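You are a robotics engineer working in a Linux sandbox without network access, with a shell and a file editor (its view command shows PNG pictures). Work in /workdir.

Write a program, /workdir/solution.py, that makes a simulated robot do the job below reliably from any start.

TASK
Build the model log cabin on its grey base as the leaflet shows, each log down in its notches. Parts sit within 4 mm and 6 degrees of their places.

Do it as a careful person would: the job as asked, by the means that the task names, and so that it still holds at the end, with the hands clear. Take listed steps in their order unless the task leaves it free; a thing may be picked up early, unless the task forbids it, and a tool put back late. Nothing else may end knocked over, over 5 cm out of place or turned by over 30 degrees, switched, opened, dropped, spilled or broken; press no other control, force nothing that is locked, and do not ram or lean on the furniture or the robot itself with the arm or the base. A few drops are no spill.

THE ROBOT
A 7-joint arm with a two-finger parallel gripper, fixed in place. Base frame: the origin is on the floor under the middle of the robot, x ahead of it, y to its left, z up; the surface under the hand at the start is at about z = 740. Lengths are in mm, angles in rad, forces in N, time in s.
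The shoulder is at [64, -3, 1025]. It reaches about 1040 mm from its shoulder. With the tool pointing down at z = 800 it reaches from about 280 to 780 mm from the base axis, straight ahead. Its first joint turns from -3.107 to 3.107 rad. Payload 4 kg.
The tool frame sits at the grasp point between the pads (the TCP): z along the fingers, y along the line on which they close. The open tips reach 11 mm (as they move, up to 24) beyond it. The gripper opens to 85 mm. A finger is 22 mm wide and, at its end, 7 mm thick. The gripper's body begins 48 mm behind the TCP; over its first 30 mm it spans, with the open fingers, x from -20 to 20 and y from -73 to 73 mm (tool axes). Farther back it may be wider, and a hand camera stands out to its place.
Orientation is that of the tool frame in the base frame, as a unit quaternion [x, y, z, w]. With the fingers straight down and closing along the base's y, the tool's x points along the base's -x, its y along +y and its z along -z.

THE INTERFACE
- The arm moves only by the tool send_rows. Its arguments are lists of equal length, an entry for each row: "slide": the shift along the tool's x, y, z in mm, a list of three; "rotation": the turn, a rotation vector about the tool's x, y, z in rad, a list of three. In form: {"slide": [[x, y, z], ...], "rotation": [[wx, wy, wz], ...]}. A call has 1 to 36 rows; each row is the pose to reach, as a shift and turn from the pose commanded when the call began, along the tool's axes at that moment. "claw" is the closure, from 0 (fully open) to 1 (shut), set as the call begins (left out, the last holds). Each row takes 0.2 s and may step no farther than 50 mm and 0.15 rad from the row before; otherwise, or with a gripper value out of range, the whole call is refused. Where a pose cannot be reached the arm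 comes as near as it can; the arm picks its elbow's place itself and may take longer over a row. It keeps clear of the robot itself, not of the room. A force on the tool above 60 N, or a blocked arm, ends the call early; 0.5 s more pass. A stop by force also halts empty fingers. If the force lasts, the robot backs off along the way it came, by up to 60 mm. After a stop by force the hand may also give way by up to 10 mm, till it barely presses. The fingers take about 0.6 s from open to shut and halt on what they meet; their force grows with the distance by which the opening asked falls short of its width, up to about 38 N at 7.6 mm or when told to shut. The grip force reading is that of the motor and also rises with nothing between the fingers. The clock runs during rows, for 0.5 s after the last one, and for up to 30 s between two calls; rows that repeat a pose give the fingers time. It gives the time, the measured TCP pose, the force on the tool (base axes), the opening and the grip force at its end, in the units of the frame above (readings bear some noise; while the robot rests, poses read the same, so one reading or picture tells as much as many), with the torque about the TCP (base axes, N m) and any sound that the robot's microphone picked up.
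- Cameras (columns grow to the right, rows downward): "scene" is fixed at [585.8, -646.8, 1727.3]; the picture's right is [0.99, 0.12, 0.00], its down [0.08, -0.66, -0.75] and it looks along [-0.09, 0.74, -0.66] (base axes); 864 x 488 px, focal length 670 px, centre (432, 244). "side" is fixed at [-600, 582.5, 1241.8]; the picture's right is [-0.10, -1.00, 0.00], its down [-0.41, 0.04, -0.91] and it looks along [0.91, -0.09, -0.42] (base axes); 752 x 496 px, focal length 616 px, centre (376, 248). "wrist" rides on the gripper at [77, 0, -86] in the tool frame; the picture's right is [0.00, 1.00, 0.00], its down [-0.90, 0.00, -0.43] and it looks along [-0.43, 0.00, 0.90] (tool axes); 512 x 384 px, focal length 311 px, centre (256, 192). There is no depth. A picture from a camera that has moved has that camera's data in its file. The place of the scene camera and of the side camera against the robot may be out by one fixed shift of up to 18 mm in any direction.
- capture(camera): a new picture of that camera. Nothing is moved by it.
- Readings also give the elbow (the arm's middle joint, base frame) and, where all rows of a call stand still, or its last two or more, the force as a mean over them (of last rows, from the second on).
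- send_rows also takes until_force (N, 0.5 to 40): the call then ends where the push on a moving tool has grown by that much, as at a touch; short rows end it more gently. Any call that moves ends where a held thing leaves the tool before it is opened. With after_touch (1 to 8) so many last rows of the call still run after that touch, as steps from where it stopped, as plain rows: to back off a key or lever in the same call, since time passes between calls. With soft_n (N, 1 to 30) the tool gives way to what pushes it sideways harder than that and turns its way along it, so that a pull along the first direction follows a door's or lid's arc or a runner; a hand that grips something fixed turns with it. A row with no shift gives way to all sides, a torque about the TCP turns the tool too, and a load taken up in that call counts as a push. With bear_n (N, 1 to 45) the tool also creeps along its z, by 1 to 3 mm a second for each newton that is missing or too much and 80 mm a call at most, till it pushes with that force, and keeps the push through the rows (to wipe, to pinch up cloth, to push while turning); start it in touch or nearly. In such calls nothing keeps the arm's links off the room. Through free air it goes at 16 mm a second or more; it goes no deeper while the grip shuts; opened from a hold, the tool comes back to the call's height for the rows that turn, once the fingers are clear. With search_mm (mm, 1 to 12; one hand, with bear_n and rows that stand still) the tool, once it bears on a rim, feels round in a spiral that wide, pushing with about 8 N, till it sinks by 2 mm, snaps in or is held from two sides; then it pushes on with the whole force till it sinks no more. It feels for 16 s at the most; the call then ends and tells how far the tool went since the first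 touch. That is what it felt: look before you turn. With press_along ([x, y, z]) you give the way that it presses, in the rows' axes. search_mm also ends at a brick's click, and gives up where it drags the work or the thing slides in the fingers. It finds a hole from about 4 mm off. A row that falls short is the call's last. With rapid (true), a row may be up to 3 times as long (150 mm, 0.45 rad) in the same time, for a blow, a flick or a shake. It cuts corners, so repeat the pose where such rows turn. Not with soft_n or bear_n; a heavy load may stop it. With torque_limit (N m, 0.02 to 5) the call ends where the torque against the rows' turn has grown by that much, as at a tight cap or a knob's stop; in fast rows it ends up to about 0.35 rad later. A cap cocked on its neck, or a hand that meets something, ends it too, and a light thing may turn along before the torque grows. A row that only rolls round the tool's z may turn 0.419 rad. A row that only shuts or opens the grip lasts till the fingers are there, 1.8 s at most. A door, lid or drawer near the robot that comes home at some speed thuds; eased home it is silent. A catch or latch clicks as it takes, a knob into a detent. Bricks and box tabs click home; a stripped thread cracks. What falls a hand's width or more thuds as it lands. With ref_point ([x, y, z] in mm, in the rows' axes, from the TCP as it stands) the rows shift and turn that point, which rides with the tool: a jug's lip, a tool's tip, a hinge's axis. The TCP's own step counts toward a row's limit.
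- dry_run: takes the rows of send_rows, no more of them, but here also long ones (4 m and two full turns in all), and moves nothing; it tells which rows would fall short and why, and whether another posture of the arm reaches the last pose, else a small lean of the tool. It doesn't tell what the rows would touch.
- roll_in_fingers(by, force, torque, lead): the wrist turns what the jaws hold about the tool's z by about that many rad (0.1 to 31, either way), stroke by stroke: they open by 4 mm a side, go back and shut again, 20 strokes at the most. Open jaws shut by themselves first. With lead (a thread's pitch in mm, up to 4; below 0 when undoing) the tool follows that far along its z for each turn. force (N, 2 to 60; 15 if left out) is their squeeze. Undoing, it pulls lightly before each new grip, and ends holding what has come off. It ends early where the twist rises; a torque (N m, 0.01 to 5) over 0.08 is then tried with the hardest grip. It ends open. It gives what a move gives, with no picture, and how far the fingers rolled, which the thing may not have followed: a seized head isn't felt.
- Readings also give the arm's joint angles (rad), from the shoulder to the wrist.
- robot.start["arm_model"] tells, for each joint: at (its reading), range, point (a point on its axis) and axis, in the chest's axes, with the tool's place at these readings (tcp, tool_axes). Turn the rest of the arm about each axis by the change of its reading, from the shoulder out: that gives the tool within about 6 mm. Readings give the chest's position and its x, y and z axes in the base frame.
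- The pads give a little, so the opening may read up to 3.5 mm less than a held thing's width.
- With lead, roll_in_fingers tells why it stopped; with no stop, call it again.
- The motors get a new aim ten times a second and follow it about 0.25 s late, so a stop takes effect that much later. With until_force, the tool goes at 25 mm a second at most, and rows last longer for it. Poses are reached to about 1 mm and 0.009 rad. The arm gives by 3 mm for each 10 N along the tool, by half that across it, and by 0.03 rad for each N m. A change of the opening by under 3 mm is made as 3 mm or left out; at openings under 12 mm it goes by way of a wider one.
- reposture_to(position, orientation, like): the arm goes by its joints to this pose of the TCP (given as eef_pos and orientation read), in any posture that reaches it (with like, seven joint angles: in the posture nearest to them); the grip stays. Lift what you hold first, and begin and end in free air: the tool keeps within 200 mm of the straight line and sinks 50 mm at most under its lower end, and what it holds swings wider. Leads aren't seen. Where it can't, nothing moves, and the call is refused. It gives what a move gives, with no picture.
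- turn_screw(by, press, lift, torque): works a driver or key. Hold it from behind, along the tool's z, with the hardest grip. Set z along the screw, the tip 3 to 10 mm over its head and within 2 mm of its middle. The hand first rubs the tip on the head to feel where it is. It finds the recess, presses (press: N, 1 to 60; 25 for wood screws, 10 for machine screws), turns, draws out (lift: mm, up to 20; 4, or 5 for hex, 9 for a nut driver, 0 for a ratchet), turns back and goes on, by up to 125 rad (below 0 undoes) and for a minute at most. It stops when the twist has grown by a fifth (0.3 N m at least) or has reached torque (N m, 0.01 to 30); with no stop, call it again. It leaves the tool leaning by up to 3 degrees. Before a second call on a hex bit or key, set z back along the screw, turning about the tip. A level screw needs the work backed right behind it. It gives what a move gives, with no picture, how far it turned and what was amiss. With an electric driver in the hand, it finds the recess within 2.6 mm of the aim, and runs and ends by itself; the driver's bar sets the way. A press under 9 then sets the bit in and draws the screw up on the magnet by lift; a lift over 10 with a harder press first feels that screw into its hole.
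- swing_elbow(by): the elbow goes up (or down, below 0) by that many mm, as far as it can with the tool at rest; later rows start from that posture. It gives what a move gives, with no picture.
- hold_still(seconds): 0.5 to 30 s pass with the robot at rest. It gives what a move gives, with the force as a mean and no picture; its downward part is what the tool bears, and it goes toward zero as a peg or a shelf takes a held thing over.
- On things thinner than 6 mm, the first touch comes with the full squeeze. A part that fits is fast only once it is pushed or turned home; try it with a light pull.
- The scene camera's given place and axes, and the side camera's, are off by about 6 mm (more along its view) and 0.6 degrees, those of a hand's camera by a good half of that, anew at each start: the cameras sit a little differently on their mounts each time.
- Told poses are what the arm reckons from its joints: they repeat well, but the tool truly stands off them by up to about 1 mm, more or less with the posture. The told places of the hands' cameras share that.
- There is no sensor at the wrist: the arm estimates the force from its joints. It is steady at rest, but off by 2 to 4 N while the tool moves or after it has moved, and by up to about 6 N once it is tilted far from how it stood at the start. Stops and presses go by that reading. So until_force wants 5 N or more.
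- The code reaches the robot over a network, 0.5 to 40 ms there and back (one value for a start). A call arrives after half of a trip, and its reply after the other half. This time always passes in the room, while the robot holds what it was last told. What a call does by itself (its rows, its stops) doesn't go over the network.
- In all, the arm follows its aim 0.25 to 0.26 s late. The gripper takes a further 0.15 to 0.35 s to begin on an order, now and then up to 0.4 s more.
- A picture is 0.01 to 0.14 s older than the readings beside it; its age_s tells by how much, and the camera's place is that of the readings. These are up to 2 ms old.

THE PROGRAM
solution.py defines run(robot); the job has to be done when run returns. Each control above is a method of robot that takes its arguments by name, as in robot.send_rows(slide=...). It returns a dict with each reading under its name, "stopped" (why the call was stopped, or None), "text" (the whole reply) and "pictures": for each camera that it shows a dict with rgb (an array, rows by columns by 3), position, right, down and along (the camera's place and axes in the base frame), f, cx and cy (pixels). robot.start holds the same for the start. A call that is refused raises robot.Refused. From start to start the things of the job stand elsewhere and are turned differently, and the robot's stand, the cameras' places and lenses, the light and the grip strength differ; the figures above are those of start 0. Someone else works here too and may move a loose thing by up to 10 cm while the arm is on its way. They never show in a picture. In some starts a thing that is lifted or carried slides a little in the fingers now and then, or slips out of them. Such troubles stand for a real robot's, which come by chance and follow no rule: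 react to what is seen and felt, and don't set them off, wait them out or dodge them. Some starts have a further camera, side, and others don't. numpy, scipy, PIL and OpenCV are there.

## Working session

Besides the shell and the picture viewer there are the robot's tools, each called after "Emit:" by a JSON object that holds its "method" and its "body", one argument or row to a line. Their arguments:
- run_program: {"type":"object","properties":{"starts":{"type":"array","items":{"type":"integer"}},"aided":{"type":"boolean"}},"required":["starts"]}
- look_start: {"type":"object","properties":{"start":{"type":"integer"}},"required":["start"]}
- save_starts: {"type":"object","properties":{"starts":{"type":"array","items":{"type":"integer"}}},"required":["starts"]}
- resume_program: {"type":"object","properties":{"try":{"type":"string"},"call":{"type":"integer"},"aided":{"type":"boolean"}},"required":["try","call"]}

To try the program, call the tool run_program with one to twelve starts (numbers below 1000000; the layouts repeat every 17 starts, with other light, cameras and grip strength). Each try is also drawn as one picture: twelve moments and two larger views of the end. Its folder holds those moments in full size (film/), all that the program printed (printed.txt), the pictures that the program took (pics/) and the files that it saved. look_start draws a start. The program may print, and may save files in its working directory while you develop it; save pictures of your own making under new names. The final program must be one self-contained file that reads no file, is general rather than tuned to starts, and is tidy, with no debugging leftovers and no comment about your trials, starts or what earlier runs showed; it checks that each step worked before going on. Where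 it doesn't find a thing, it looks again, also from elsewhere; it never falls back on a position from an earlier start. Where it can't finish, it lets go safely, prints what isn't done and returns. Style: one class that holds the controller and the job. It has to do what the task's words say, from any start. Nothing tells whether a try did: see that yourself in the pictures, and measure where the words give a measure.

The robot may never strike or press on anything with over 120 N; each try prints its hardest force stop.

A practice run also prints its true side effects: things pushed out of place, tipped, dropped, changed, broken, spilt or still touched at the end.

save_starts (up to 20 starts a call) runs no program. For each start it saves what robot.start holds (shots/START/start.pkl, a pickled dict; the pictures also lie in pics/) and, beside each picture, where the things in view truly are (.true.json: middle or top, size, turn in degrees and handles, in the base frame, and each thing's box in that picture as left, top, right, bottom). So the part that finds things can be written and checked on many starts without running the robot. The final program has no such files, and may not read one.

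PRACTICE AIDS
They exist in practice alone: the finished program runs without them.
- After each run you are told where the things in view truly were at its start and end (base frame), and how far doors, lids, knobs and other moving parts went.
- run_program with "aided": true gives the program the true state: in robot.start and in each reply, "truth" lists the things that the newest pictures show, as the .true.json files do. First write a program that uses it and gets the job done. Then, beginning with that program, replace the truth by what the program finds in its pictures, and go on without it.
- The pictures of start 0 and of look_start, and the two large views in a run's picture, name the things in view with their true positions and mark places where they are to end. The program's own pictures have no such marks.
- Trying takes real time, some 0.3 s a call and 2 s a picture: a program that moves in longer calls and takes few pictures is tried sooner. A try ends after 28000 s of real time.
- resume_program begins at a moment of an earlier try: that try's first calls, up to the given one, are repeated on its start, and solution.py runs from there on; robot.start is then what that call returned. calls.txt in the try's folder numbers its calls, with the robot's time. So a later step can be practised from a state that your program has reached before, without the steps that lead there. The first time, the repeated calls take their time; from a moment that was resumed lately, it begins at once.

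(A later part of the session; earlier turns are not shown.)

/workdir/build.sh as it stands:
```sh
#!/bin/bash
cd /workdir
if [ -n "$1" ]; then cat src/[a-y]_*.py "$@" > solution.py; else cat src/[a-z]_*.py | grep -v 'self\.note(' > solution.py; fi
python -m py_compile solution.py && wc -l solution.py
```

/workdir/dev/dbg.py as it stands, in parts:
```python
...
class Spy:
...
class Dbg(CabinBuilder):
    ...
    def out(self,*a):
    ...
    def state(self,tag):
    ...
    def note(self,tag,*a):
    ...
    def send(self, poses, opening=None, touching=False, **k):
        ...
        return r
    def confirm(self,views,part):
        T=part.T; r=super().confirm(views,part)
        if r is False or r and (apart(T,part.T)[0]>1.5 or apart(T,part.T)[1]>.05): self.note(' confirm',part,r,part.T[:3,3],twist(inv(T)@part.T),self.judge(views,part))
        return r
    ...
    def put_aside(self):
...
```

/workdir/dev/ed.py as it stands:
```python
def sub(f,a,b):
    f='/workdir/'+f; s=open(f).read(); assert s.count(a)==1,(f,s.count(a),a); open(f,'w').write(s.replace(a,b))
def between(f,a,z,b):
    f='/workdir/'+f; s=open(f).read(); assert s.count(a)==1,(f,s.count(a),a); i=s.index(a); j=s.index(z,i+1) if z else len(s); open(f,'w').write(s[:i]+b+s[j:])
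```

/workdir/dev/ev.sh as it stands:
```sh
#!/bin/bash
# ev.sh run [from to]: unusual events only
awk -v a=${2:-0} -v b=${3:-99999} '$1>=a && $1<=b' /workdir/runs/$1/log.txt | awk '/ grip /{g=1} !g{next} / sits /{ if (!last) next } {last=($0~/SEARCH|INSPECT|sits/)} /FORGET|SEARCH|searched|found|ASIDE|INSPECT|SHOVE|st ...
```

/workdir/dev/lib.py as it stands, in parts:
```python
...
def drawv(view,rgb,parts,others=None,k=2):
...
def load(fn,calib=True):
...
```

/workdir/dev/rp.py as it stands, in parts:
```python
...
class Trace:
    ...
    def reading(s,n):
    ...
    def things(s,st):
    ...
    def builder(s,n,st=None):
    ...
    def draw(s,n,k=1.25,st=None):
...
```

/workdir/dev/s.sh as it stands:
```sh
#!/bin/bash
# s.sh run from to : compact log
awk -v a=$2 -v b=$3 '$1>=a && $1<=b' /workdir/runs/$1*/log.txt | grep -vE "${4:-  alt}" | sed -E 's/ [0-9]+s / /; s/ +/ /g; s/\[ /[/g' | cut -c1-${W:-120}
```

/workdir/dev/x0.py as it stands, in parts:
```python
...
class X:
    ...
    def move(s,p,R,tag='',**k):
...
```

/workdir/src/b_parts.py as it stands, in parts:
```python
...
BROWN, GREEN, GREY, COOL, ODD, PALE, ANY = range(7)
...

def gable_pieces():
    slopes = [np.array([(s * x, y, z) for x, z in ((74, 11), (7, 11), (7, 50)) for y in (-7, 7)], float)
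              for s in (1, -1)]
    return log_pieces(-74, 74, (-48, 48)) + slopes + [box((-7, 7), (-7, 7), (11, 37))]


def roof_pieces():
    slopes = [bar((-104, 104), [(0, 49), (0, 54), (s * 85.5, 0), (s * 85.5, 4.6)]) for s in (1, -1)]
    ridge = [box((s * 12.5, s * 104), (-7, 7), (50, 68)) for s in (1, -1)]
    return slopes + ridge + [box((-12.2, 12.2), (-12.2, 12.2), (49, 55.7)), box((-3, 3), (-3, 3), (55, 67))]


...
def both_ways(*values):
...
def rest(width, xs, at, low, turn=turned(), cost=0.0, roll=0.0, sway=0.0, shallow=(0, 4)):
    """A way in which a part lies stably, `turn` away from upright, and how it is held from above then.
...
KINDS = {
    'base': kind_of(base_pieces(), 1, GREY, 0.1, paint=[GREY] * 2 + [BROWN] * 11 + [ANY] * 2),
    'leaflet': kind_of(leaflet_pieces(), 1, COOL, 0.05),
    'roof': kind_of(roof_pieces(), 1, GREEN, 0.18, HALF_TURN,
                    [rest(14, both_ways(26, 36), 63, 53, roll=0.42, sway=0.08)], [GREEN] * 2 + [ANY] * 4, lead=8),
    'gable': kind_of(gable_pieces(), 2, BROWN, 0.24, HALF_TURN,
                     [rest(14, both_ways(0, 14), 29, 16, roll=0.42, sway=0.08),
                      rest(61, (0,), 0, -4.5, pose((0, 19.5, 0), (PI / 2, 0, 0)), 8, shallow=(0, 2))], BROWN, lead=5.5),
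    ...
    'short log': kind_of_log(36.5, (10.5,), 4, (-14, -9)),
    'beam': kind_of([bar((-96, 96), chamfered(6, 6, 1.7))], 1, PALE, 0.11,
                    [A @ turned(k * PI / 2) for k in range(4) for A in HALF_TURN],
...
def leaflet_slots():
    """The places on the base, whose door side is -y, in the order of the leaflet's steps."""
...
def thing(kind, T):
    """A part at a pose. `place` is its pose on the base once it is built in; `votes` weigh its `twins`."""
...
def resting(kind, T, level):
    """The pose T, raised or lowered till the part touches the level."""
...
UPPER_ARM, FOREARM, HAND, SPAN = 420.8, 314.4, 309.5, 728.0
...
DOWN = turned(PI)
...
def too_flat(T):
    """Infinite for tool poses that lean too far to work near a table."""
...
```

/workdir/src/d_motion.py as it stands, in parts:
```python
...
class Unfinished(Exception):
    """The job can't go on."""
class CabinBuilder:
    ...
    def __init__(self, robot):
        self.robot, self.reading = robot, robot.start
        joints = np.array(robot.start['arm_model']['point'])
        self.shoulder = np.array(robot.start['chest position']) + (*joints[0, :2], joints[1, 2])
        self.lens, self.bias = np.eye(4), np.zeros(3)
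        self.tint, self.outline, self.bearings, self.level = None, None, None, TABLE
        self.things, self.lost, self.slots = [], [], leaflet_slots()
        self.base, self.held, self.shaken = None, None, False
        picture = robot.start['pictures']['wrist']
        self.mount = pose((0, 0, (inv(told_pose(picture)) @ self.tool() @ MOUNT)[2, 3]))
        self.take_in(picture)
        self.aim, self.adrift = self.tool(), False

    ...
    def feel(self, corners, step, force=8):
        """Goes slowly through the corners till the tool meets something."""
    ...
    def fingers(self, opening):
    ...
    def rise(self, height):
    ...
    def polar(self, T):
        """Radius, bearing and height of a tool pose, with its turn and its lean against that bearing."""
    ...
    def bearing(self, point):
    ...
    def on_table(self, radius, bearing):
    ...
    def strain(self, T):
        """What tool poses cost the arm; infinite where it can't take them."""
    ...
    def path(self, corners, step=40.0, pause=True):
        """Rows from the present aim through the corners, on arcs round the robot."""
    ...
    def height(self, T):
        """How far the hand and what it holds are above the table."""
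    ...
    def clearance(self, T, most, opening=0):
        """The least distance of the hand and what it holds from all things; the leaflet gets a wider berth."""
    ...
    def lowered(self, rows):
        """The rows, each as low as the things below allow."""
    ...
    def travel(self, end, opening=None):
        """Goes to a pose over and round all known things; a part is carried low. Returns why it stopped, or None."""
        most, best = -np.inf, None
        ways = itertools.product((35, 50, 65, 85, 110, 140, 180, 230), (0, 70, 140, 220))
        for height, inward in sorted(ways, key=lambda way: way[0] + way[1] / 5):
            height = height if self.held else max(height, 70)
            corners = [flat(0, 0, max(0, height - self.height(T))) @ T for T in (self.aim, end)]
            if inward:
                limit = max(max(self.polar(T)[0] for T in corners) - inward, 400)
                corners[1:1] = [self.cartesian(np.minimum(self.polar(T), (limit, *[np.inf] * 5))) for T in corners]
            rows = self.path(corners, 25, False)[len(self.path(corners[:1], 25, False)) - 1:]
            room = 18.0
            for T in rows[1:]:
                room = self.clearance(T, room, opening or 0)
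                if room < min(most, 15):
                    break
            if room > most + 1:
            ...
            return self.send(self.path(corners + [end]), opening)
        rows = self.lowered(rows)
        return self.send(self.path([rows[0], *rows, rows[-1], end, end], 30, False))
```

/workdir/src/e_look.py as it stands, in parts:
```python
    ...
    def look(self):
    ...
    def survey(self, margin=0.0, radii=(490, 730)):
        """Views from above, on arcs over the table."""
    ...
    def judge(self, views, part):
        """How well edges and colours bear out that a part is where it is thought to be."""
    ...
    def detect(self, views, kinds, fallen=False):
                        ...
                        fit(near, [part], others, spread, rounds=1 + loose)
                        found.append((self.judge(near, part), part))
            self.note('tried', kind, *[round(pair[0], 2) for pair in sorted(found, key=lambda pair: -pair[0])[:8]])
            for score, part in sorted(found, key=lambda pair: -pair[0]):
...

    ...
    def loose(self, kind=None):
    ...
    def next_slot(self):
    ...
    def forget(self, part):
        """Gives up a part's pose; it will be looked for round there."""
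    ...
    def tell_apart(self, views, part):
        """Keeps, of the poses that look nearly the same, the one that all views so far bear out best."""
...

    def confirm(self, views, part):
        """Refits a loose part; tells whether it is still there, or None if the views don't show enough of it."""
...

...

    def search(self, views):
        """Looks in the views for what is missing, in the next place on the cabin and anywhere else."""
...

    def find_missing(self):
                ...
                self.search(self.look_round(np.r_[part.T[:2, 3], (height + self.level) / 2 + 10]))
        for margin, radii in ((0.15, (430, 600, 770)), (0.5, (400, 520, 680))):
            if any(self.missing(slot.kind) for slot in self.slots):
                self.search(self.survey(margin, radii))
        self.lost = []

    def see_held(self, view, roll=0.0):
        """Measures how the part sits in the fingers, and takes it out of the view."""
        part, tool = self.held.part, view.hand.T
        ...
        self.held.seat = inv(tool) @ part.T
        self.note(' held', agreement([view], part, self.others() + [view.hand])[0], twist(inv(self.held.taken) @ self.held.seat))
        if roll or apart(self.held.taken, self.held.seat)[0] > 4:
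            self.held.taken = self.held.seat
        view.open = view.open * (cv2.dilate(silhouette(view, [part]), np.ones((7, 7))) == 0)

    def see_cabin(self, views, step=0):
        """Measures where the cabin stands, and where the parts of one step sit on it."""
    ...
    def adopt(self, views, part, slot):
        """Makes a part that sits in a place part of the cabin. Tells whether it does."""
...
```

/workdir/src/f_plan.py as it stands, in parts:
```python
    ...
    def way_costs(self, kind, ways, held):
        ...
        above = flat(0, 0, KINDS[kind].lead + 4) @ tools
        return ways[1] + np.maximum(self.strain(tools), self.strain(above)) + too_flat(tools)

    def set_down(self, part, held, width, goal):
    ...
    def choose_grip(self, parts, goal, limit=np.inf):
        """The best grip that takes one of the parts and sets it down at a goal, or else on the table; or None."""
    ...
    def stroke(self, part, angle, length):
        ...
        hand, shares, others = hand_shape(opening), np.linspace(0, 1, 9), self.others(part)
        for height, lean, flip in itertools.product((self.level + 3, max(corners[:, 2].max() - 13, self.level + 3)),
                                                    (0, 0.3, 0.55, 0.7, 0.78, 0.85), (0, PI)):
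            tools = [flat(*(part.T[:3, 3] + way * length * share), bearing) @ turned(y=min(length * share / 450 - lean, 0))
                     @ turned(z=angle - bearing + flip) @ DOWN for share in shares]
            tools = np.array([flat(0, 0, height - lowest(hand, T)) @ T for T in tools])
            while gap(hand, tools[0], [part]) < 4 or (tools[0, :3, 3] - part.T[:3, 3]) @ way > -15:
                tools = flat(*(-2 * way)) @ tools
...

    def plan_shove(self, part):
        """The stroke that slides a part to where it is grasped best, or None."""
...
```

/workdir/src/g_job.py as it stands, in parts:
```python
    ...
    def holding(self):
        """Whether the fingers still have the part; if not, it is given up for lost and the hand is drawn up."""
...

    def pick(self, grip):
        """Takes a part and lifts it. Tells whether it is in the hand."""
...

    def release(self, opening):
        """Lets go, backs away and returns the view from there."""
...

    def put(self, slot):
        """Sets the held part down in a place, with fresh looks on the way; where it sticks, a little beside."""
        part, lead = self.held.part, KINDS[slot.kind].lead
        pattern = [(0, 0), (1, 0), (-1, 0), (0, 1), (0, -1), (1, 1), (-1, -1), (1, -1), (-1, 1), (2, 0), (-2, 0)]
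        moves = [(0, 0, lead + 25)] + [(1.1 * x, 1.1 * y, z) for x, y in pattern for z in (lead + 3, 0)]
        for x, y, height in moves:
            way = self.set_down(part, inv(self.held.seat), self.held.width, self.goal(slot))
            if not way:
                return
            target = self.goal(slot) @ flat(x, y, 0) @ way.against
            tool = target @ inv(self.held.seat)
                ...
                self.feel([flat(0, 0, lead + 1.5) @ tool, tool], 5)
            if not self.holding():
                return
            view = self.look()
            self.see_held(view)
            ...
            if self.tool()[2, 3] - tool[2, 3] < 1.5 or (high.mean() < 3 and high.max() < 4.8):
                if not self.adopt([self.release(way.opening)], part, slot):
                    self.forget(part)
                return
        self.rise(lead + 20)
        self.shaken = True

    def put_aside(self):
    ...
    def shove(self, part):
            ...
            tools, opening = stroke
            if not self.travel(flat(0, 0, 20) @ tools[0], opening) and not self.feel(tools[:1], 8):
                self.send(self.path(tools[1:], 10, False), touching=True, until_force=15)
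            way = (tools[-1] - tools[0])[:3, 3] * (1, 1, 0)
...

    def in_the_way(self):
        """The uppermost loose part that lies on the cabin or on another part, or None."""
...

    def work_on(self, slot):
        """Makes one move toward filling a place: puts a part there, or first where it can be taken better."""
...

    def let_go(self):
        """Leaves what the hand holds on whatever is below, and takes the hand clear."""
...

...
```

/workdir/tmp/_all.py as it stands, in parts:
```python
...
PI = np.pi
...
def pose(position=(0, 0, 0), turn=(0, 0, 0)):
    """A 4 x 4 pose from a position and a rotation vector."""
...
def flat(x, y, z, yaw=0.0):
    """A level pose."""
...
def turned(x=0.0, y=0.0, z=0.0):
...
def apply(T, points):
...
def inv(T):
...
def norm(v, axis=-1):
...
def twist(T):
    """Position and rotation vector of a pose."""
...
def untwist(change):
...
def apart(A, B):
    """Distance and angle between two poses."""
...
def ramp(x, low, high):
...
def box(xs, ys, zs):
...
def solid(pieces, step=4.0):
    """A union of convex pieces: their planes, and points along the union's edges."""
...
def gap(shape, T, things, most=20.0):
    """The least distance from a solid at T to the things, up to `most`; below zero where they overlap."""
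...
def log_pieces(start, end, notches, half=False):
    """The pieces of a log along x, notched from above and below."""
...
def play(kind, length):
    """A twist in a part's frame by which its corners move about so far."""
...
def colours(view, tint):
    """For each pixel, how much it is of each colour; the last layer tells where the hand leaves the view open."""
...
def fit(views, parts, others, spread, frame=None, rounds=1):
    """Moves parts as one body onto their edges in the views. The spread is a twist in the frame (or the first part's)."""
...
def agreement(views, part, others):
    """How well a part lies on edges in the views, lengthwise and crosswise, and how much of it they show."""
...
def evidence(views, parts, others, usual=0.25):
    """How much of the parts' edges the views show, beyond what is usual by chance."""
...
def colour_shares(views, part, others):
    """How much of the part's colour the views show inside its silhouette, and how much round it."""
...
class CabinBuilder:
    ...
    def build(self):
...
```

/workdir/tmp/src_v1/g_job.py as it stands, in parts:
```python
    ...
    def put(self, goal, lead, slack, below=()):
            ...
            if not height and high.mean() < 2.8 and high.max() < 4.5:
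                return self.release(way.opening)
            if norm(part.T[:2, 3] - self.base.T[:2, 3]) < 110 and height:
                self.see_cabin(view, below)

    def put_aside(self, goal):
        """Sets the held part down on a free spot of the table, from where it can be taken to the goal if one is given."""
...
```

View /workdir/tmp/o.png

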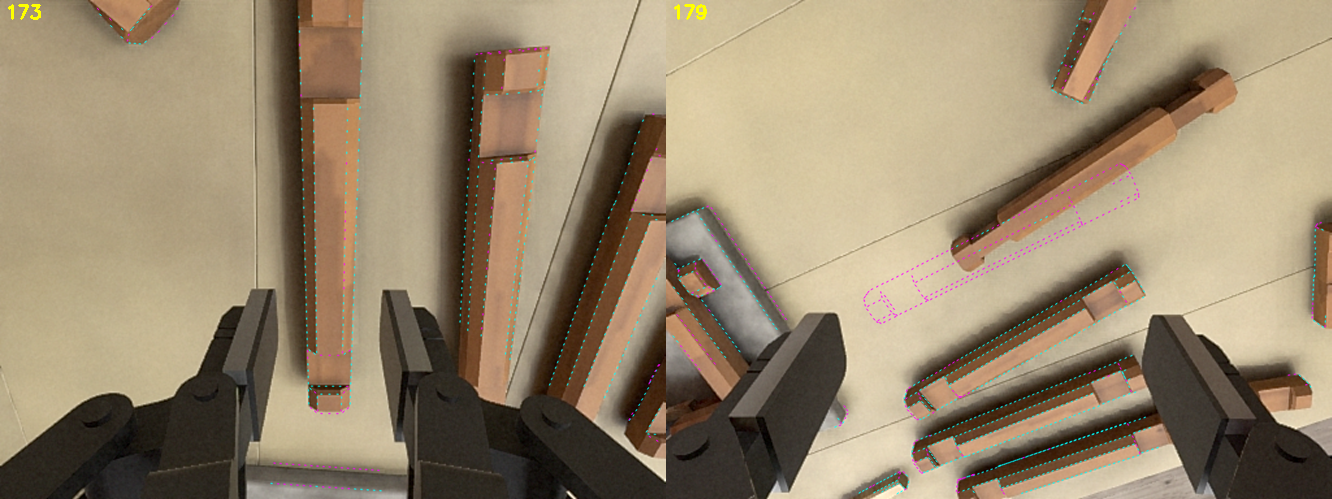

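```bash
cd /workdir/dev && python - <<'E'
from ed import *
sub('src/e_look.py','''                        found.append((self.judge(near, part), part))
''','''                        if kind != 'gable' or evidence(near, [part], others) > evidence(near, [thing('cross log', part.T)], others):
                            found.append((self.judge(near, part), part))
''')
between('src/e_look.py','    def confirm(self, views, part):','    def search(','''    def confirm(self, views, part, strictness=0.9):
        """Refits a loose part; tells whether it is still there, or None if the views don't show enough of it."""
        others, before = self.others(part), part.T
        if agreement(views, part, others)[1] < 0.3 * len(part.shape.points):
            return None
        fit(views, [part], others, np.array([2, 2, 0.5, 0.004, 0.004, 2.5 / part.shape.radius]), flat(*part.T[:3, 3]))
        self.tell_apart(views, part)
        score = agreement(views, part, others)[0] * colour_shares(views, part, others)[0]
        if score < strictness * KINDS[part.kind].least:
            part.T = before
            return False
        return True

    def review(self, views, target=None):
        """Checks the loose parts against new views, the target most strictly, and forgets those that are gone."""
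        for part in self.loose():
            if self.confirm(views, part, 0.9 if part is target or len(views) > 1 else 0.55) is False:
                self.forget(part)

''')
between('src/e_look.py','''        for margin, radii in ((0.15, (430, 600, 770)), (0.5''','    def see_held','''        for margin, radii in ((0.15, (430, 600, 770)), (0.5, (400, 520, 680))):
            slot = self.next_slot()
            if slot and (sum(map(self.missing, KINDS)) > self.unseen or not self.loose(slot.kind)):
                self.search(self.survey(margin, radii))
        self.lost, self.unseen = [], sum(map(self.missing, KINDS))

''')
sub('src/d_motion.py','self.things, self.lost, self.slots = [], [], leaflet_slots()','self.things, self.lost, self.unseen, self.slots = [], [], 0, leaflet_slots()')
sub('src/d_motion.py','''            height = height if self.held else max(height, 70)
''','''            height = height if self.held and not self.unseen else max(height, 75)
''')
sub('src/d_motion.py','''                room = self.clearance(T, room, opening or 0)
''','''                room = min(self.clearance(T, room, opening or 0), self.height(T))
''')
sub('src/d_motion.py','''        rows = self.lowered(rows)
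''','''        rows = rows if self.unseen else self.lowered(rows)
''')
sub('src/b_parts.py',"1, PALE, 0.11,","1, PALE, 0.125,")
sub('src/f_plan.py','''        return ways[1] + np.maximum(self.strain(tools), self.strain(above)) + too_flat(tools)
''','''        wrists = tools[..., 2, 3] - HAND * tools[..., 2, 2] - self.level
        flatness = np.where((wrists > 105) & (tools[..., 2, 2] < 0.1), 3 * ramp(tools[..., 2, 2], -0.65, -0.3), np.inf)
        return ways[1] + np.maximum(self.strain(tools), self.strain(above)) + flatness
''')
between('src/g_job.py','    def pick(self, grip):','    def release(','''    def grasp(self, grip):
        """Goes down on a part, with two looks on the way, and shuts the fingers. Returns how it sits then, or None."""
        part = grip.part
        planned = part.T @ grip.take
        for back in (38, 0):
            self.review([self.look()], part)
            tool = part.T @ grip.take
            if self.lost or apart(tool, planned)[0] > 5 or apart(tool, planned)[1] > 0.2:
                return None
            self.send(self.path([tool @ pose((0, 0, -back))], 10), touching=not back, until_force=8)
        if (inv(tool) @ self.tool())[2, 3] > -3.5:
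            if self.adrift:
                self.send(self.path([self.tool() @ pose((0, 0, -2))]))
            self.fingers(0)
            if abs(self.reading['opening'] - grip.width) < 4.5:
                return inv(grip.held @ untwist(twist(inv(tool) @ self.tool()) * (1, 0, 1, 0, 1, 0)))
            self.fingers(grip.opening)
        self.forget(part)
        return None

    def pick(self, grip):
        """Takes a part and lifts it. Tells whether it is in the hand."""
        above = grip.part.T @ grip.take @ pose((0, 0, -70))
        if self.travel(above, grip.opening):
            return False
        seat = self.grasp(grip)
        if seat is None:
            self.send(self.path([above]))
            return False
        self.held, start = Record(part=grip.part, width=grip.width, seat=seat, taken=seat), self.aim
        self.rise(35)
        if self.holding() and self.see_held(self.look(), apart(grip.held, grip.take)[1]) < 0.18:
            self.feel([start], 8)
            self.release(grip.opening)
            self.forget(grip.part)
        return self.held is not None

''')
sub('src/e_look.py','''        """Measures how the part sits in the fingers, and takes it out of the view."""''','''        """Measures how the part sits in the fingers and takes it out of the view. Returns how well it fits there."""''')
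sub('src/e_look.py','''        self.note(' held', agreement([view], part, self.others() + [view.hand])[0], twist(inv(self.held.taken) @ self.held.seat))
''','''        score = agreement([view], part, self.others() + [view.hand])[0]
        self.note(' held', score, twist(inv(self.held.taken) @ self.held.seat))
''')
sub('src/e_look.py','''np.ones((7, 7))) == 0)
''','''np.ones((7, 7))) == 0)
        return score
''')
sub('src/g_job.py','''        """Sets the held part down in a place, with fresh looks on the way; where it sticks, a little beside."""''','''        """Sets the held part down in a place, with fresh looks on the way; where it sticks, a little beside.

        Returns the view after letting go, or None.
        """''')
sub('src/g_job.py','''            if not way:
                return
''','''            if not way:
                return None
''')
sub('src/g_job.py','''            if not self.holding():
                return
            view = self.look()''','''            if not self.holding():
                return None
            view = self.look()''')
sub('src/g_job.py','''                if not self.adopt([self.release(way.opening)], part, slot):
                    self.forget(part)
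                return
        self.rise(lead + 20)
        self.shaken = True
''','''                return self.release(way.opening)
        self.rise(lead + 20)
        self.shaken = True
        return None
''')
between('src/g_job.py','    def work_on(self, slot):','    def let_go','''    def perches(self, slot):
        """Where a gable that lies flat can be stood up by a level hand: on the ends of the top logs, by a free place."""
        return [Record(kind='gable', step=slot.step, place=flat(19 * np.sign(x.place[0, 3]), 0, 5.5) @ x.place)
                for x in self.slots if x.kind == slot.kind == 'gable' and not x.part]

    def choose_move(self, parts, slot):
        """The grip for one of the parts and the place that it is to go to, which is None for the table."""
        if parts[0].kind == slot.kind:
            fallen = [part for part in parts if abs(part.T[2, 2]) < 0.7]
            moves = [(self.choose_grip(fallen, self.goal(perch)), perch) for perch in self.perches(slot)]
            if not any(grip for grip, _ in moves):
                moves = [(self.choose_grip(parts, self.goal(slot), 4 + 2 * slot.tries), slot)]
            if any(grip for grip, _ in moves):
                return min((move for move in moves if move[0]), key=lambda move: move[0].cost)
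        return self.choose_grip(parts, None), None

    def work_on(self, slot):
        """Makes one move toward filling a place: puts a part there, or first where it can be taken better."""
        stray, goal = self.in_the_way(), self.goal(slot)
        parts = [stray] if stray else sorted(self.loose(slot.kind), key=lambda x: norm(x.T[:2, 3] - goal[:2, 3]))
        if not parts:
            raise Unfinished(f'no {slot.kind} is to be found')
        grip, place = self.choose_move(parts, slot)
        self.note('grip', parts[0], place is slot or bool(place) and 'PERCH', grip and grip.cost, grip and apart(grip.take, grip.held)[1], grip and grip.opening)
        if not grip:
            if not any(map(self.shove, parts)):
                raise Unfinished(f'the {parts[0].kind} cannot be grasped')
        elif self.pick(grip):
            view = place and apart(inv(grip.held), self.held.seat)[0] < 9 and self.put(place)
            if view and not (self.adopt([view], grip.part, slot) if place is slot else self.confirm([view], grip.part)):
                self.forget(grip.part)
            if self.held and self.holding():
                self.put_aside()

''')
sub('dev/dbg.py','''    def confirm(self,views,part):
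        T=part.T; r=super().confirm(views,part)''','''    def confirm(self,views,part,*a):
        T=part.T; r=super().confirm(views,part,*a)''')
sub('dev/ev.sh','grip .* False/','grip .* (False|PERCH)/')
E
cat > t26.py <<'E'
from rp import *
for run in sys.argv[1:]:
    t=Trace(run); st=[s for s in t.states if s['tag']=='grip'][0]; b=t.builder(st['n'],st); b.note=lambda*a:None
    for s in b.slots[:15]:
        p=b.loose(s.kind)[0]; p.T=b.base.T@s.place; p.place=s.place; s.part=p; s.meant=s.place
    slot=b.next_slot(); g=b.loose('gable')[0]; out=[]
    for yaw in (0,1.57):
      g.T=resting('gable',flat(*b.on_table(520,b.bearing(b.base.T[:3,3])-.6),yaw)@turned(PI/2+.1),b.level)
      for perch in b.perches(slot):
        t0=time.time(); grip=b.choose_grip([g],b.goal(perch)); out.append(grip and (round(float(grip.cost),1),round(float(np.arcsin(grip.held[0,2])),1)))
    print(run,round(b.polar(b.base.T@DOWN)[0]),out,round(time.time()-t0,1))
E
python t26.py 012_start0 012_start8 012_start9 012_start11 012_start12 012_start13 010_start7
```

```text
012_start0 653 [(4.4, 0.7), (4.0, -0.5), (4.0, 0.5), (3.8, -0.1)] 0.2
012_start8 518 [(4.3, 0.7), (3.3, 0.0), (4.2, 0.5), (3.2, 0.0)] 0.1
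012_start9 656 [(4.3, 0.7), (4.0, -0.5), (3.9, 0.4), (3.7, -0.3)] 0.2
012_start11 587 [(3.8, 0.3), (3.8, -0.3), (3.8, 0.3), (3.5, -0.2)] 0.1
012_start12 639 [(4.2, 0.6), (4.0, -0.5), (3.7, 0.3), (3.7, -0.2)] 0.2
012_start13 601 [(4.2, 0.6), (3.7, -0.3), (4.1, 0.3), (3.4, -0.1)] 0.1
010_start7 669 [(4.2, 0.6), (4.4, -0.6), (3.7, 0.3), (4.0, -0.5)] 0.4
```

```bash
cd /workdir && cat > dev/res.py <<'E'


DROPS=globals().get('DROPS',[])
class Dropper(Dbg):
    carrying=False
    def travel(self,end,opening=None):
        self.carrying=bool(self.held)
        try: return super().travel(end,opening)
        finally: self.carrying=False
    def send(self,poses,opening=None,touching=False,**k):
        if self.carrying and self.held and DROPS and DROPS[0][0]==self.held.part.kind:
            kind,frac=DROPS.pop(0)
            if frac is not None:
                n=max(1,int(len(poses)*frac)); super().send(poses[:n]); self.note('DROP',kind,(self.aim@self.held.seat)[:3,3])
                super().send(poses[n:n+2] or poses[-1:],self.held.width+12); super().send([self.aim]*2,0,True); return 'dropped'
        return super().send(poses,opening,touching,**k)
def run(robot):
    spy=Spy(robot); states=[]
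    if RUN:
        start,log,states=pickle.load(open(f'/workdir/runs/{RUN}/trace.pkl','rb')); spy.start=start; spy.log=log[:N]; spy.n=N
    b=Dropper(spy); b.out('start')
    if RUN:
        Dbg.states=[s for s in states if s['n']<=N]; st=Dbg.states[-1]
        b.lens,b.tint,b.level,b.outline,b.bearings=[st[k] for k in('lens','tint','level','outline','bearings')]
        for k,T,h,p in st['things']:
            x=thing(k,T); x.place=p; b.things.append(x)
            if h: b.held=Record(part=x,seat=st['seat'],taken=st['seat'],width=st['width'])
        b.base=next(x for x in b.things if x.kind=='base')
        for sl,(i,m) in zip(b.slots,st['slots']): sl.part=None if i is None else b.things[i]; sl.meant=m
        b.reading=next(o for nm,k,o in spy.log[::-1] if nm!='capture'); b.look(); b.aim=b.tool(); b.take_stock=lambda:None
    try: b.build()
    finally:
        b.state('end'); b.out('end',twist(b.lens)*[1,1,1,1e3,1e3,1e3],b.level,b.reading['t'],[s.kind for s in b.slots if not s.part][:1])
        pickle.dump((spy.start,spy.log,Dbg.states),open('trace.pkl','wb'))
E
cat > res.sh <<'E'
#!/bin/bash
# res.sh RUN N DROPS
printf "\nRUN='$1'; N=$2; DROPS=${3:-[]}\n" > /workdir/tmp/_p.py; /workdir/build.sh dev/dbg.py tmp/_p.py dev/res.py
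E
chmod +x res.sh; ./res.sh 012_start9 376
```

```text
1648 solution.py
```

Emit:
{"method": "resume_program", "body": {
  "try": "012_start9",
  "call": 376,
  "aided": true
}}

```text
start 9: the program ran to its end; ended at 677 s after 2 calls; force stops 0; side effects: none; picture: runs/013_start9/film.png
truly, at the start (base frame, mm): cabin base middle [514.0, 468.0, 752.0], turned -47.0 degrees; cabin door middle [356.0, 328.0, 767.0], turned -40.0 degrees; cross log middle [297.0, 476.0, 751.0], turned 48.0 degrees; cross log middle [222.0, 489.0, 751.0], turned 52.0 degrees; long log middle [511.0, 152.0, 751.0], turned -46.0 degrees; short log middle [653.0, -11.0, 751.0], turned -120.0 degrees; short log middle [769.0, -41.0, 751.0], turned 56.0 degrees; cross log middle [47.0, 738.0, 751.0], turned -147.0 degrees; cross log middle [234.0, 634.0, 751.0], turned 47.0 degrees; long log middle [565.0, 167.0, 751.0], turned -39.0 degrees; short log middle [807.0, 33.0, 751.0], turned -40.0 degrees; short log middle [882.0, 134.0, 751.0], turned 28.0 degrees; cross log middle [192.0, 665.0, 751.0], turned 46.0 degrees; cross log middle [118.0, 658.0, 751.0], turned 45.0 degrees; long log middle [603.0, 209.0, 751.0], turned -44.0 degrees; long log middle [647.0, 229.0, 751.0], turned -46.0 degrees
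truly, at the end (base frame, mm): cabin base middle [514.0, 468.0, 752.0], turned -47.0 degrees; cabin door middle [483.0, 440.0, 781.0], turned 133.0 degrees; cross log middle [471.0, 523.0, 765.0], turned 43.0 degrees; cross log middle [566.0, 420.0, 765.0], turned 42.0 degrees; long log middle [554.0, 504.0, 798.0], turned -47.0 degrees; short log middle [442.0, 483.0, 776.0], turned 133.0 degrees; short log middle [523.0, 396.0, 798.0], turned -47.0 degrees; cross log middle [566.0, 420.0, 809.0], turned -137.0 degrees; cross log middle [471.0, 523.0, 787.0], turned 43.0 degrees; long log middle [554.0, 504.0, 776.0], turned -47.0 degrees; short log middle [443.0, 482.0, 798.0], turned 133.0 degrees; short log middle [524.0, 396.0, 776.0], turned -47.0 degrees; cross log middle [566.0, 421.0, 787.0], turned 42.0 degrees; cross log middle [471.0, 523.0, 809.0], turned 43.0 degrees; long log middle [484.0, 439.0, 820.0], turned 133.0 degrees; long log middle [554.0, 504.0, 820.0], turned 132.0 degrees
Not finished: the gable cannot be grasped. Not in place: gable (step 8), beam (step 9), roof (step 10), chimney (step 11).
```

```bash
cd /workdir/dev && cat ../runs/013_start9/log.txt | cut -c1-120; python t16.py 013_start9 2>&1 | head -0; cat > top.py <<'E'
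from rp import *
t=Trace(sys.argv[1]); b=t.builder(int(sys.argv[2])); c=np.array(list(map(float,sys.argv[3:5])))
im=np.zeros((500,500,3),np.uint8); f=lambda p:np.c_[(p[:,0]-c[0])*.8+250,250-(p[:,1]-c[1])*.8].astype(np.int32)
cv2.polylines(im,[f(b.outline)],True,(255,255,255)); cv2.polylines(im,[f(np.array([b.shoulder[:2],c]))],True,(0,0,255))
for x in b.things:
    for pc in x.shape.pieces: cv2.polylines(im,[cv2.convexHull(f(apply(x.T,pc)))],True,(0,255,255))
cv2.imwrite('/workdir/tmp/o.png',np.hstack([im,cv2.resize(t.draw(int(sys.argv[5]),1)[...,::-1],(667,500))]))
E
python top.py 013_start9 9999 803 375 374
```

```text
376 0s start
377 2s grip gable False None None None
377 2s SHOVE
378 4s end [-1.51  0.65 -8.12 -7.49 -2.09  1.77] 738.47 677.3 ['gable']
```

View /workdir/tmp/o.png

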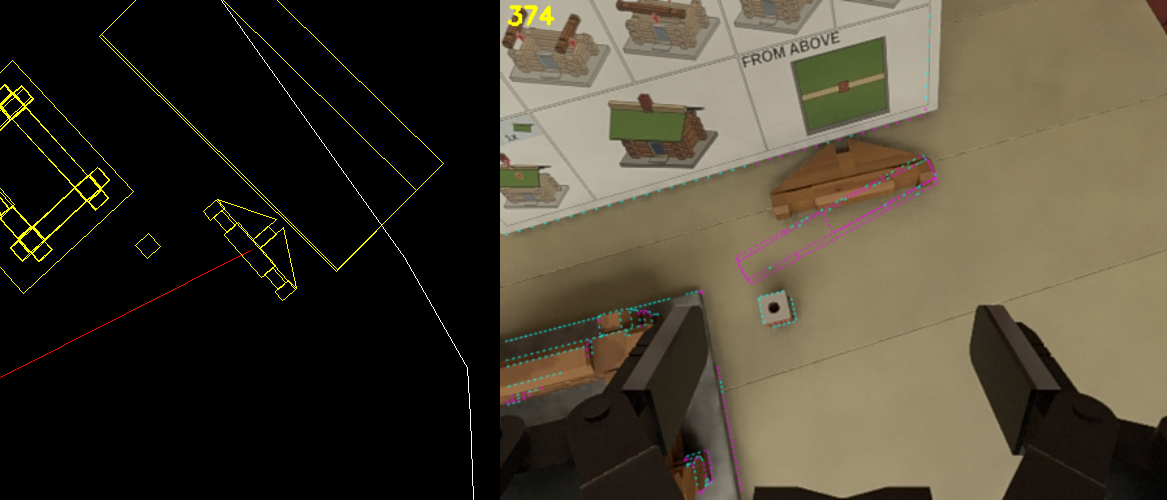

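```bash
cd /workdir/dev && python - <<'E'
from ed import *
between('src/f_plan.py','''        for height, lean, flip in itertools.product((self.level + 3''','''            tools = [flat(''','''        heights = sorted({max(corners[:, 2].max() - bite, self.level + 3) for bite in (99, 13, 4)})
        for height, lean, flip in itertools.product(heights, (0, 0.3, 0.45, 0.6, 0.7, 0.78, 0.85), (0, PI)):
''')
sub('src/f_plan.py','while gap(hand, tools[0], [part]) < 4 or','while gap(hand, tools[0], [part]) < 2 or')
sub('src/g_job.py','''            if not self.travel(flat(0, 0, 20) @ tools[0], opening) and not self.feel(tools[:1], 8):
''','''            if not self.travel(flat(0, 0, 20) @ tools[0], opening):
                self.feel(tools[:1], 8)
            if apart(self.aim, tools[0])[0] < 4:
''')
E
cat > t27.py <<'E'
from rp import *
t=Trace(sys.argv[1]); b=t.builder(9999); p=min(b.loose(sys.argv[2]),key=lambda x:abs(x.T[2,2])); t0=time.time(); s=b.plan_shove(p); print(time.time()-t0, s and (s[0][0][:3,3]-p.T[:3,3],s[0][-1][:3,3]-s[0][0][:3,3],s[1],b.polar(s[0][0])))
E
python t27.py 013_start9 gable; python t27.py 010_start0 roof
```

```text
1.3632583618164062 (array([11.51, 11.11, 35.85]), array([-122.34, -118.03,   -3.97]), 30, array([847.37,   0.47, 786.23,   0.29,  -0.  ,  -0.45]))
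1.3763635158538818 (array([ 6.44, 18.94, 79.46]), array([-28.96, -85.21,   0.75]), 30, array([925.31,   1.24, 818.38,  -0.  ,  -0.  ,  -0.7 ]))
```

```bash
cd /workdir && ./res.sh 012_start9 376
```

```text
1650 solution.py
```

Emit:
{"method": "resume_program", "body": {
  "try": "012_start9",
  "call": 376,
  "aided": true
}}

```text
start 9: the program ran to its end; ended at 895 s after 121 calls; force stops 0; side effects: none; picture: runs/014_start9/film.png
truly, at the start (base frame, mm): cabin base middle [514.0, 468.0, 752.0], turned -47.0 degrees; cabin door middle [356.0, 328.0, 767.0], turned -40.0 degrees; cross log middle [297.0, 476.0, 751.0], turned 48.0 degrees; cross log middle [222.0, 489.0, 751.0], turned 52.0 degrees; long log middle [511.0, 152.0, 751.0], turned -46.0 degrees; short log middle [653.0, -11.0, 751.0], turned -120.0 degrees; short log middle [769.0, -41.0, 751.0], turned 56.0 degrees; cross log middle [47.0, 738.0, 751.0], turned -147.0 degrees; cross log middle [234.0, 634.0, 751.0], turned 47.0 degrees; long log middle [565.0, 167.0, 751.0], turned -39.0 degrees; short log middle [807.0, 33.0, 751.0], turned -40.0 degrees; short log middle [882.0, 134.0, 751.0], turned 28.0 degrees; cross log middle [192.0, 665.0, 751.0], turned 46.0 degrees; cross log middle [118.0, 658.0, 751.0], turned 45.0 degrees; long log middle [603.0, 209.0, 751.0], turned -44.0 degrees; long log middle [647.0, 229.0, 751.0], turned -46.0 degrees
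truly, at the end (base frame, mm): cabin base middle [514.0, 468.0, 752.0], turned -47.0 degrees; cross log middle [471.0, 523.0, 765.0], turned 43.0 degrees; cross log middle [566.0, 420.0, 765.0], turned 42.0 degrees; long log middle [554.0, 504.0, 798.0], turned -47.0 degrees; short log middle [523.0, 395.0, 798.0], turned -47.0 degrees; cross log middle [566.0, 420.0, 809.0], turned -137.0 degrees; cross log middle [471.0, 523.0, 787.0], turned 43.0 degrees; long log middle [554.0, 504.0, 776.0], turned -47.0 degrees; short log middle [443.0, 482.0, 798.0], turned 133.0 degrees; short log middle [524.0, 396.0, 776.0], turned -47.0 degrees; cross log middle [566.0, 421.0, 787.0], turned 42.0 degrees; cross log middle [471.0, 523.0, 809.0], turned 43.0 degrees; long log middle [483.0, 439.0, 820.0], turned 133.0 degrees; long log middle [554.0, 504.0, 820.0], turned 133.0 degrees; cabin gable middle [471.0, 522.0, 850.0], turned 43.0 degrees; cabin gable middle [566.0, 419.0, 850.0], turned -137.0 degrees
The cabin is built.
```

```bash
cd /workdir && W=130 dev/s.sh 014_start9 376 470 "tried|cabin" | head -60
```

```text
376 start
377 grip gable False None None None
377 SHOVE
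382 FORGET gable [680.55 256.82 750.38]
390 SEARCH 4 ['gable']
390 found gable 0.58 [732.23 289.49 751.13] [0.01 0.99 -0.11]
390 searched []
390 grip gable PERCH 3.53 0.0 71
396 send None err [-0.01 -0.15 -0.25 0.4 -0.1 0.1 ] F [-1.4, -1.4, 0.0] open 61.2
398 held 0.51 [-0.41 0.02 0.12 -0.14 0.05 -0.01]
400 held 0.49 [-0.2 0.1 0.09 0.16 -0.07 -0.01]
402 held 0.49 [-0.14 0.06 0.07 0.14 -0.07 -0.01]
404 held 0.54 [-0.34 0.17 0.1 0.13 -0.07 -0.01]
404 down 0.0 0.0 0.96 0.98 1.15
407 grip gable True 0.01 0.0 24
408 elbow 996.9 1014.1 1017.65 0.36 None
414 send None err [-0.26 0.27 -0.08 0.15 -0.04 0.02] F [-2.0, -0.7, 1.5] open 12.2
416 held 0.48 [0.33 -0.55 -1.02 -1.78 -0.93 -0.08]
418 held 0.47 [-1.2 -0.27 1.26 -0.88 0.24 -0.09]
420 held 0.47 [0.01 -0.15 0.03 -0.27 0.01 0.01]
422 held 0.45 [-0.07 -0.02 0.02 -0.19 -0.01 -0.04]
422 down 0.0 0.0 1.13 1.11 1.33
425 sits gable 0.52 [-0.91 0.13 2.68 -2.09 -0.26 0.11] 3.42
425 FORGET gable [564.31 419.76 830.81]
433 SEARCH 4 ['gable']
433 confirm beam False [271.43 337.57 746.04] [-0. 0. 0. -0. -0. -0.] 0.04
433 FORGET beam [271.43 337.57 746.04]
433 sits gable 0.47 [-0.53 -0.36 0.17 -1.1 -0.04 0.18] 0.44
433 searched ['beam']
434 elbow 1333.1 1361.1 1367.0 1.07 None
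442 SEARCH 4 ['beam']
442 found beam 0.33 [271.45 337.64 745.42] [-0. 0.01 1. ]
442 searched []
442 grip beam True 0.38 0.0 22
448 send None err [0.45 -0.33 0.35 -0.03 0.08 -0.15] F [-1.5, -0.7, 1.6] open 12.2
450 held 0.62 [0. 0.21 -0.02 -0.06 0. -0.09]
452 held 0.62 [0. 0.15 -0. -0.03 -0.01 -0.01]
454 held 0.58 [0. 0.05 -0. -0.03 -0. 0.02]
456 held 0.58 [-0. 0.04 -0. -0.03 -0. 0.07]
456 down 0.0 0.0 0.07 0.07 0.32
459 sits beam 0.62 [0.28 0.23 -0.06 0.16 -0.05 -0.17] 0.16
459 grip roof True 1.7 0.0 24
460 elbow 1239.2 1241.0 1271.05 0.41 None
463 confirm roof True [437.61 781.12 739.14] [-2.82 1.86 -0.61 0.17 0.01 0.55] 0.34
465 confirm roof True [438.74 783.6 739.91] [1.91 -1.94 0.78 -0.16 -0.1 -0.43] 0.44
467 send None err [0.66 0.55 -0.09 -0.19 -0.15 -0.03] F [-0.3, -2.6, 1.9] open 14.1
469 held 0.73 [0.01 -0.34 -0.18 -0.2 0.05 -0.13]
```

```bash
cd /workdir/dev && cat > t28.py <<'E'
from rp import *
def pieces(t=7,apex=50,w=74,z0=11,notch=7,floor=37,tp=None):
    slopes = [np.array([(s * x, y, z) for x, z in ((w, z0), (notch, z0), (notch, apex)) for y in (-t, t)], float) for s in (1, -1)]
    tp=tp or t
    return log_pieces(-74, 74, (-48, 48)) + slopes + [box((-notch, notch), (-tp, tp), (z0, floor))]
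sets=[]
for run,n in (('014_start9',390),('014_start9',433),('012_start0',308),('012_start0',332),('012_start9',350)):
    t=Trace(run); st=t.state(n,'searched'); L=t.things(st); V=[t.view(m,st) for m in range(n-6,n+1) if t.log[m-1][0]=='capture']
    g=[x for x in L if x.kind=='gable'][-1]; sets.append((V,g,[x for x in L if x is not g],g.T))
def score(**k):
    sh=solid(pieces(**k)); out=[]
    for V,g,o,T in sets:
        g.shape=sh; g.T=T; fit(V,[g],o,play('gable',1.5),rounds=0); out.append(evidence(V,[g],o))
    return np.array(out)
for name,vals in (('t',(5.5,6,6.5,7)),('apex',(48,49,50,51)),('floor',(35,36,37,38)),('notch',(6.5,7,7.5,8)),('w',(72,74,76))):
    for v in vals: s=score(**{'t':6,name:v}); print(name,v,s.round(),s.sum().round())
E
python t28.py
```

```text
t 5.5 [268. 193. 175. 188. 180.] 1004.0
t 6 [284. 234. 208. 225. 228.] 1180.0
t 6.5 [265. 208. 185. 198. 202.] 1059.0
t 7 [258. 172. 135. 157. 146.] 869.0
apex 48 [248. 197. 174. 192. 189.] 1000.0
apex 49 [268. 221. 192. 213. 212.] 1106.0
apex 50 [284. 234. 208. 225. 228.] 1180.0
apex 51 [280. 246. 218. 234. 225.] 1202.0
floor 35 [288. 240. 215. 229. 237.] 1208.0
floor 36 [288. 240. 213. 230. 234.] 1206.0
floor 37 [284. 234. 208. 225. 228.] 1180.0
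floor 38 [282. 229. 204. 221. 225.] 1162.0
notch 6.5 [278. 223. 200. 219. 221.] 1140.0
notch 7 [284. 234. 208. 225. 228.] 1180.0
notch 7.5 [285. 236. 210. 226. 222.] 1179.0
notch 8 [281. 238. 207. 227. 220.] 1174.0
w 72 [256. 212. 184. 203. 193.] 1048.0
w 74 [284. 234. 208. 225. 228.] 1180.0
w 76 [286. 226. 203. 220. 222.] 1158.0
```

```bash
cd /workdir/dev && sed -i '/^for name,vals/,$d' t28.py && cat >> t28.py <<'E'
P=dict(t=6,apex=50.6,w=74.5,notch=7.2,floor=36.5,z0=11)
best=score(**P).sum()
for step in (.6,.3):
  for name in P:
    for d in (step,-step):
        while True:
            Q={**P,name:P[name]+d}; s=score(**Q).sum()
            if s>best+2: best,P=s,Q
            else: break
  print(best,P)
E
python t28.py; cat > t29.py <<'E'
from rp import *
t=Trace('014_start9'); st=t.state(433,'SEARCH'); ims=[]
for n in (427,429,431,433):
    v=t.view(n,st); L=t.things(st); p=[x for x in L if x.kind=='beam'][0]; o=[x for x in L if x is not p]; print(n,agreement([v],p,o),colour_shares([v],p,o),len(p.shape.points))
    ims.append(np.vstack([drawv(v,v.rgb,[p],L,.65),cv2.resize((v.colours[...,[0,4,5]]*255).astype(np.uint8),None,fx=.65,fy=.65)]))
cv2.imwrite('/workdir/tmp/o.png',np.hstack(ims)[...,::-1])
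E
python t29.py
```

```text
1253.921793016526 {'t': 6, 'apex': 50.6, 'w': 74.5, 'notch': 7.2, 'floor': 35.9, 'z0': 11.6}
1275.3260994188722 {'t': 6, 'apex': 50.6, 'w': 74.8, 'notch': 7.2, 'floor': 35.9, 'z0': 11.299999999999999}
427 (np.float64(0.4186765707061883), np.float64(164.75925524054745)) [0.21 0.11] 400
429 (np.float64(0.0), np.float64(0.0)) [0.5 0.5] 400
431 (np.float64(0.0), np.float64(0.0)) [0.5 0.5] 400
433 (np.float64(0.0), np.float64(0.0)) [0.5 0.5] 400
```

View /workdir/tmp/o.png

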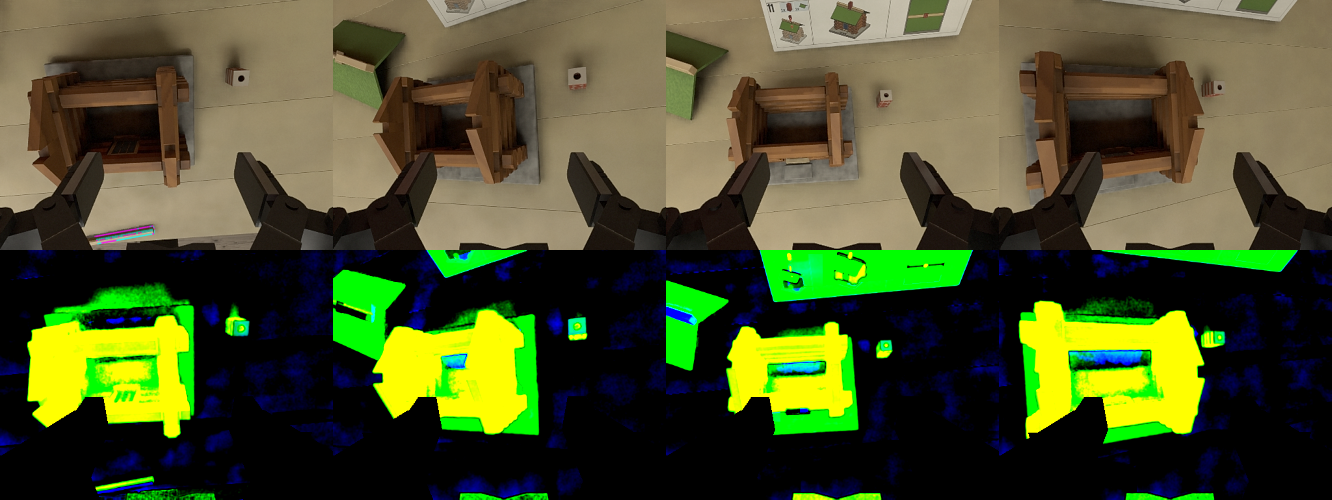

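```bash
cd /workdir/dev && python - <<'E'
from ed import *
between('src/b_parts.py','def gable_pieces():','def roof_pieces','''def gable_pieces():
    outline = (74, 11), (74, 11.7), (7.2, 11), (7.2, 50.6)
    slopes = [np.array([(s * x, y, z) for x, z in outline for y in (-6, 6)]) for s in (1, -1)]
    return log_pieces(-74, 74, (-48, 48)) + slopes + [box((-7.2, 7.2), (-6, 6), (11, 36.5))]


''')
sub('src/b_parts.py','rest(14, both_ways(0, 14), 29, 16','rest(12, both_ways(0, 14), 29, 16')
sub('src/e_look.py','agreement(views, part, others)[0] * colour_shares(views, part, others)[0]','agreement(views, part, others)[0] * (0.35 + 0.65 * colour_shares(views, part, others)[0])')
E
cd ..; ./build.sh dev/dbg.py
```

```text
1614 solution.py
```

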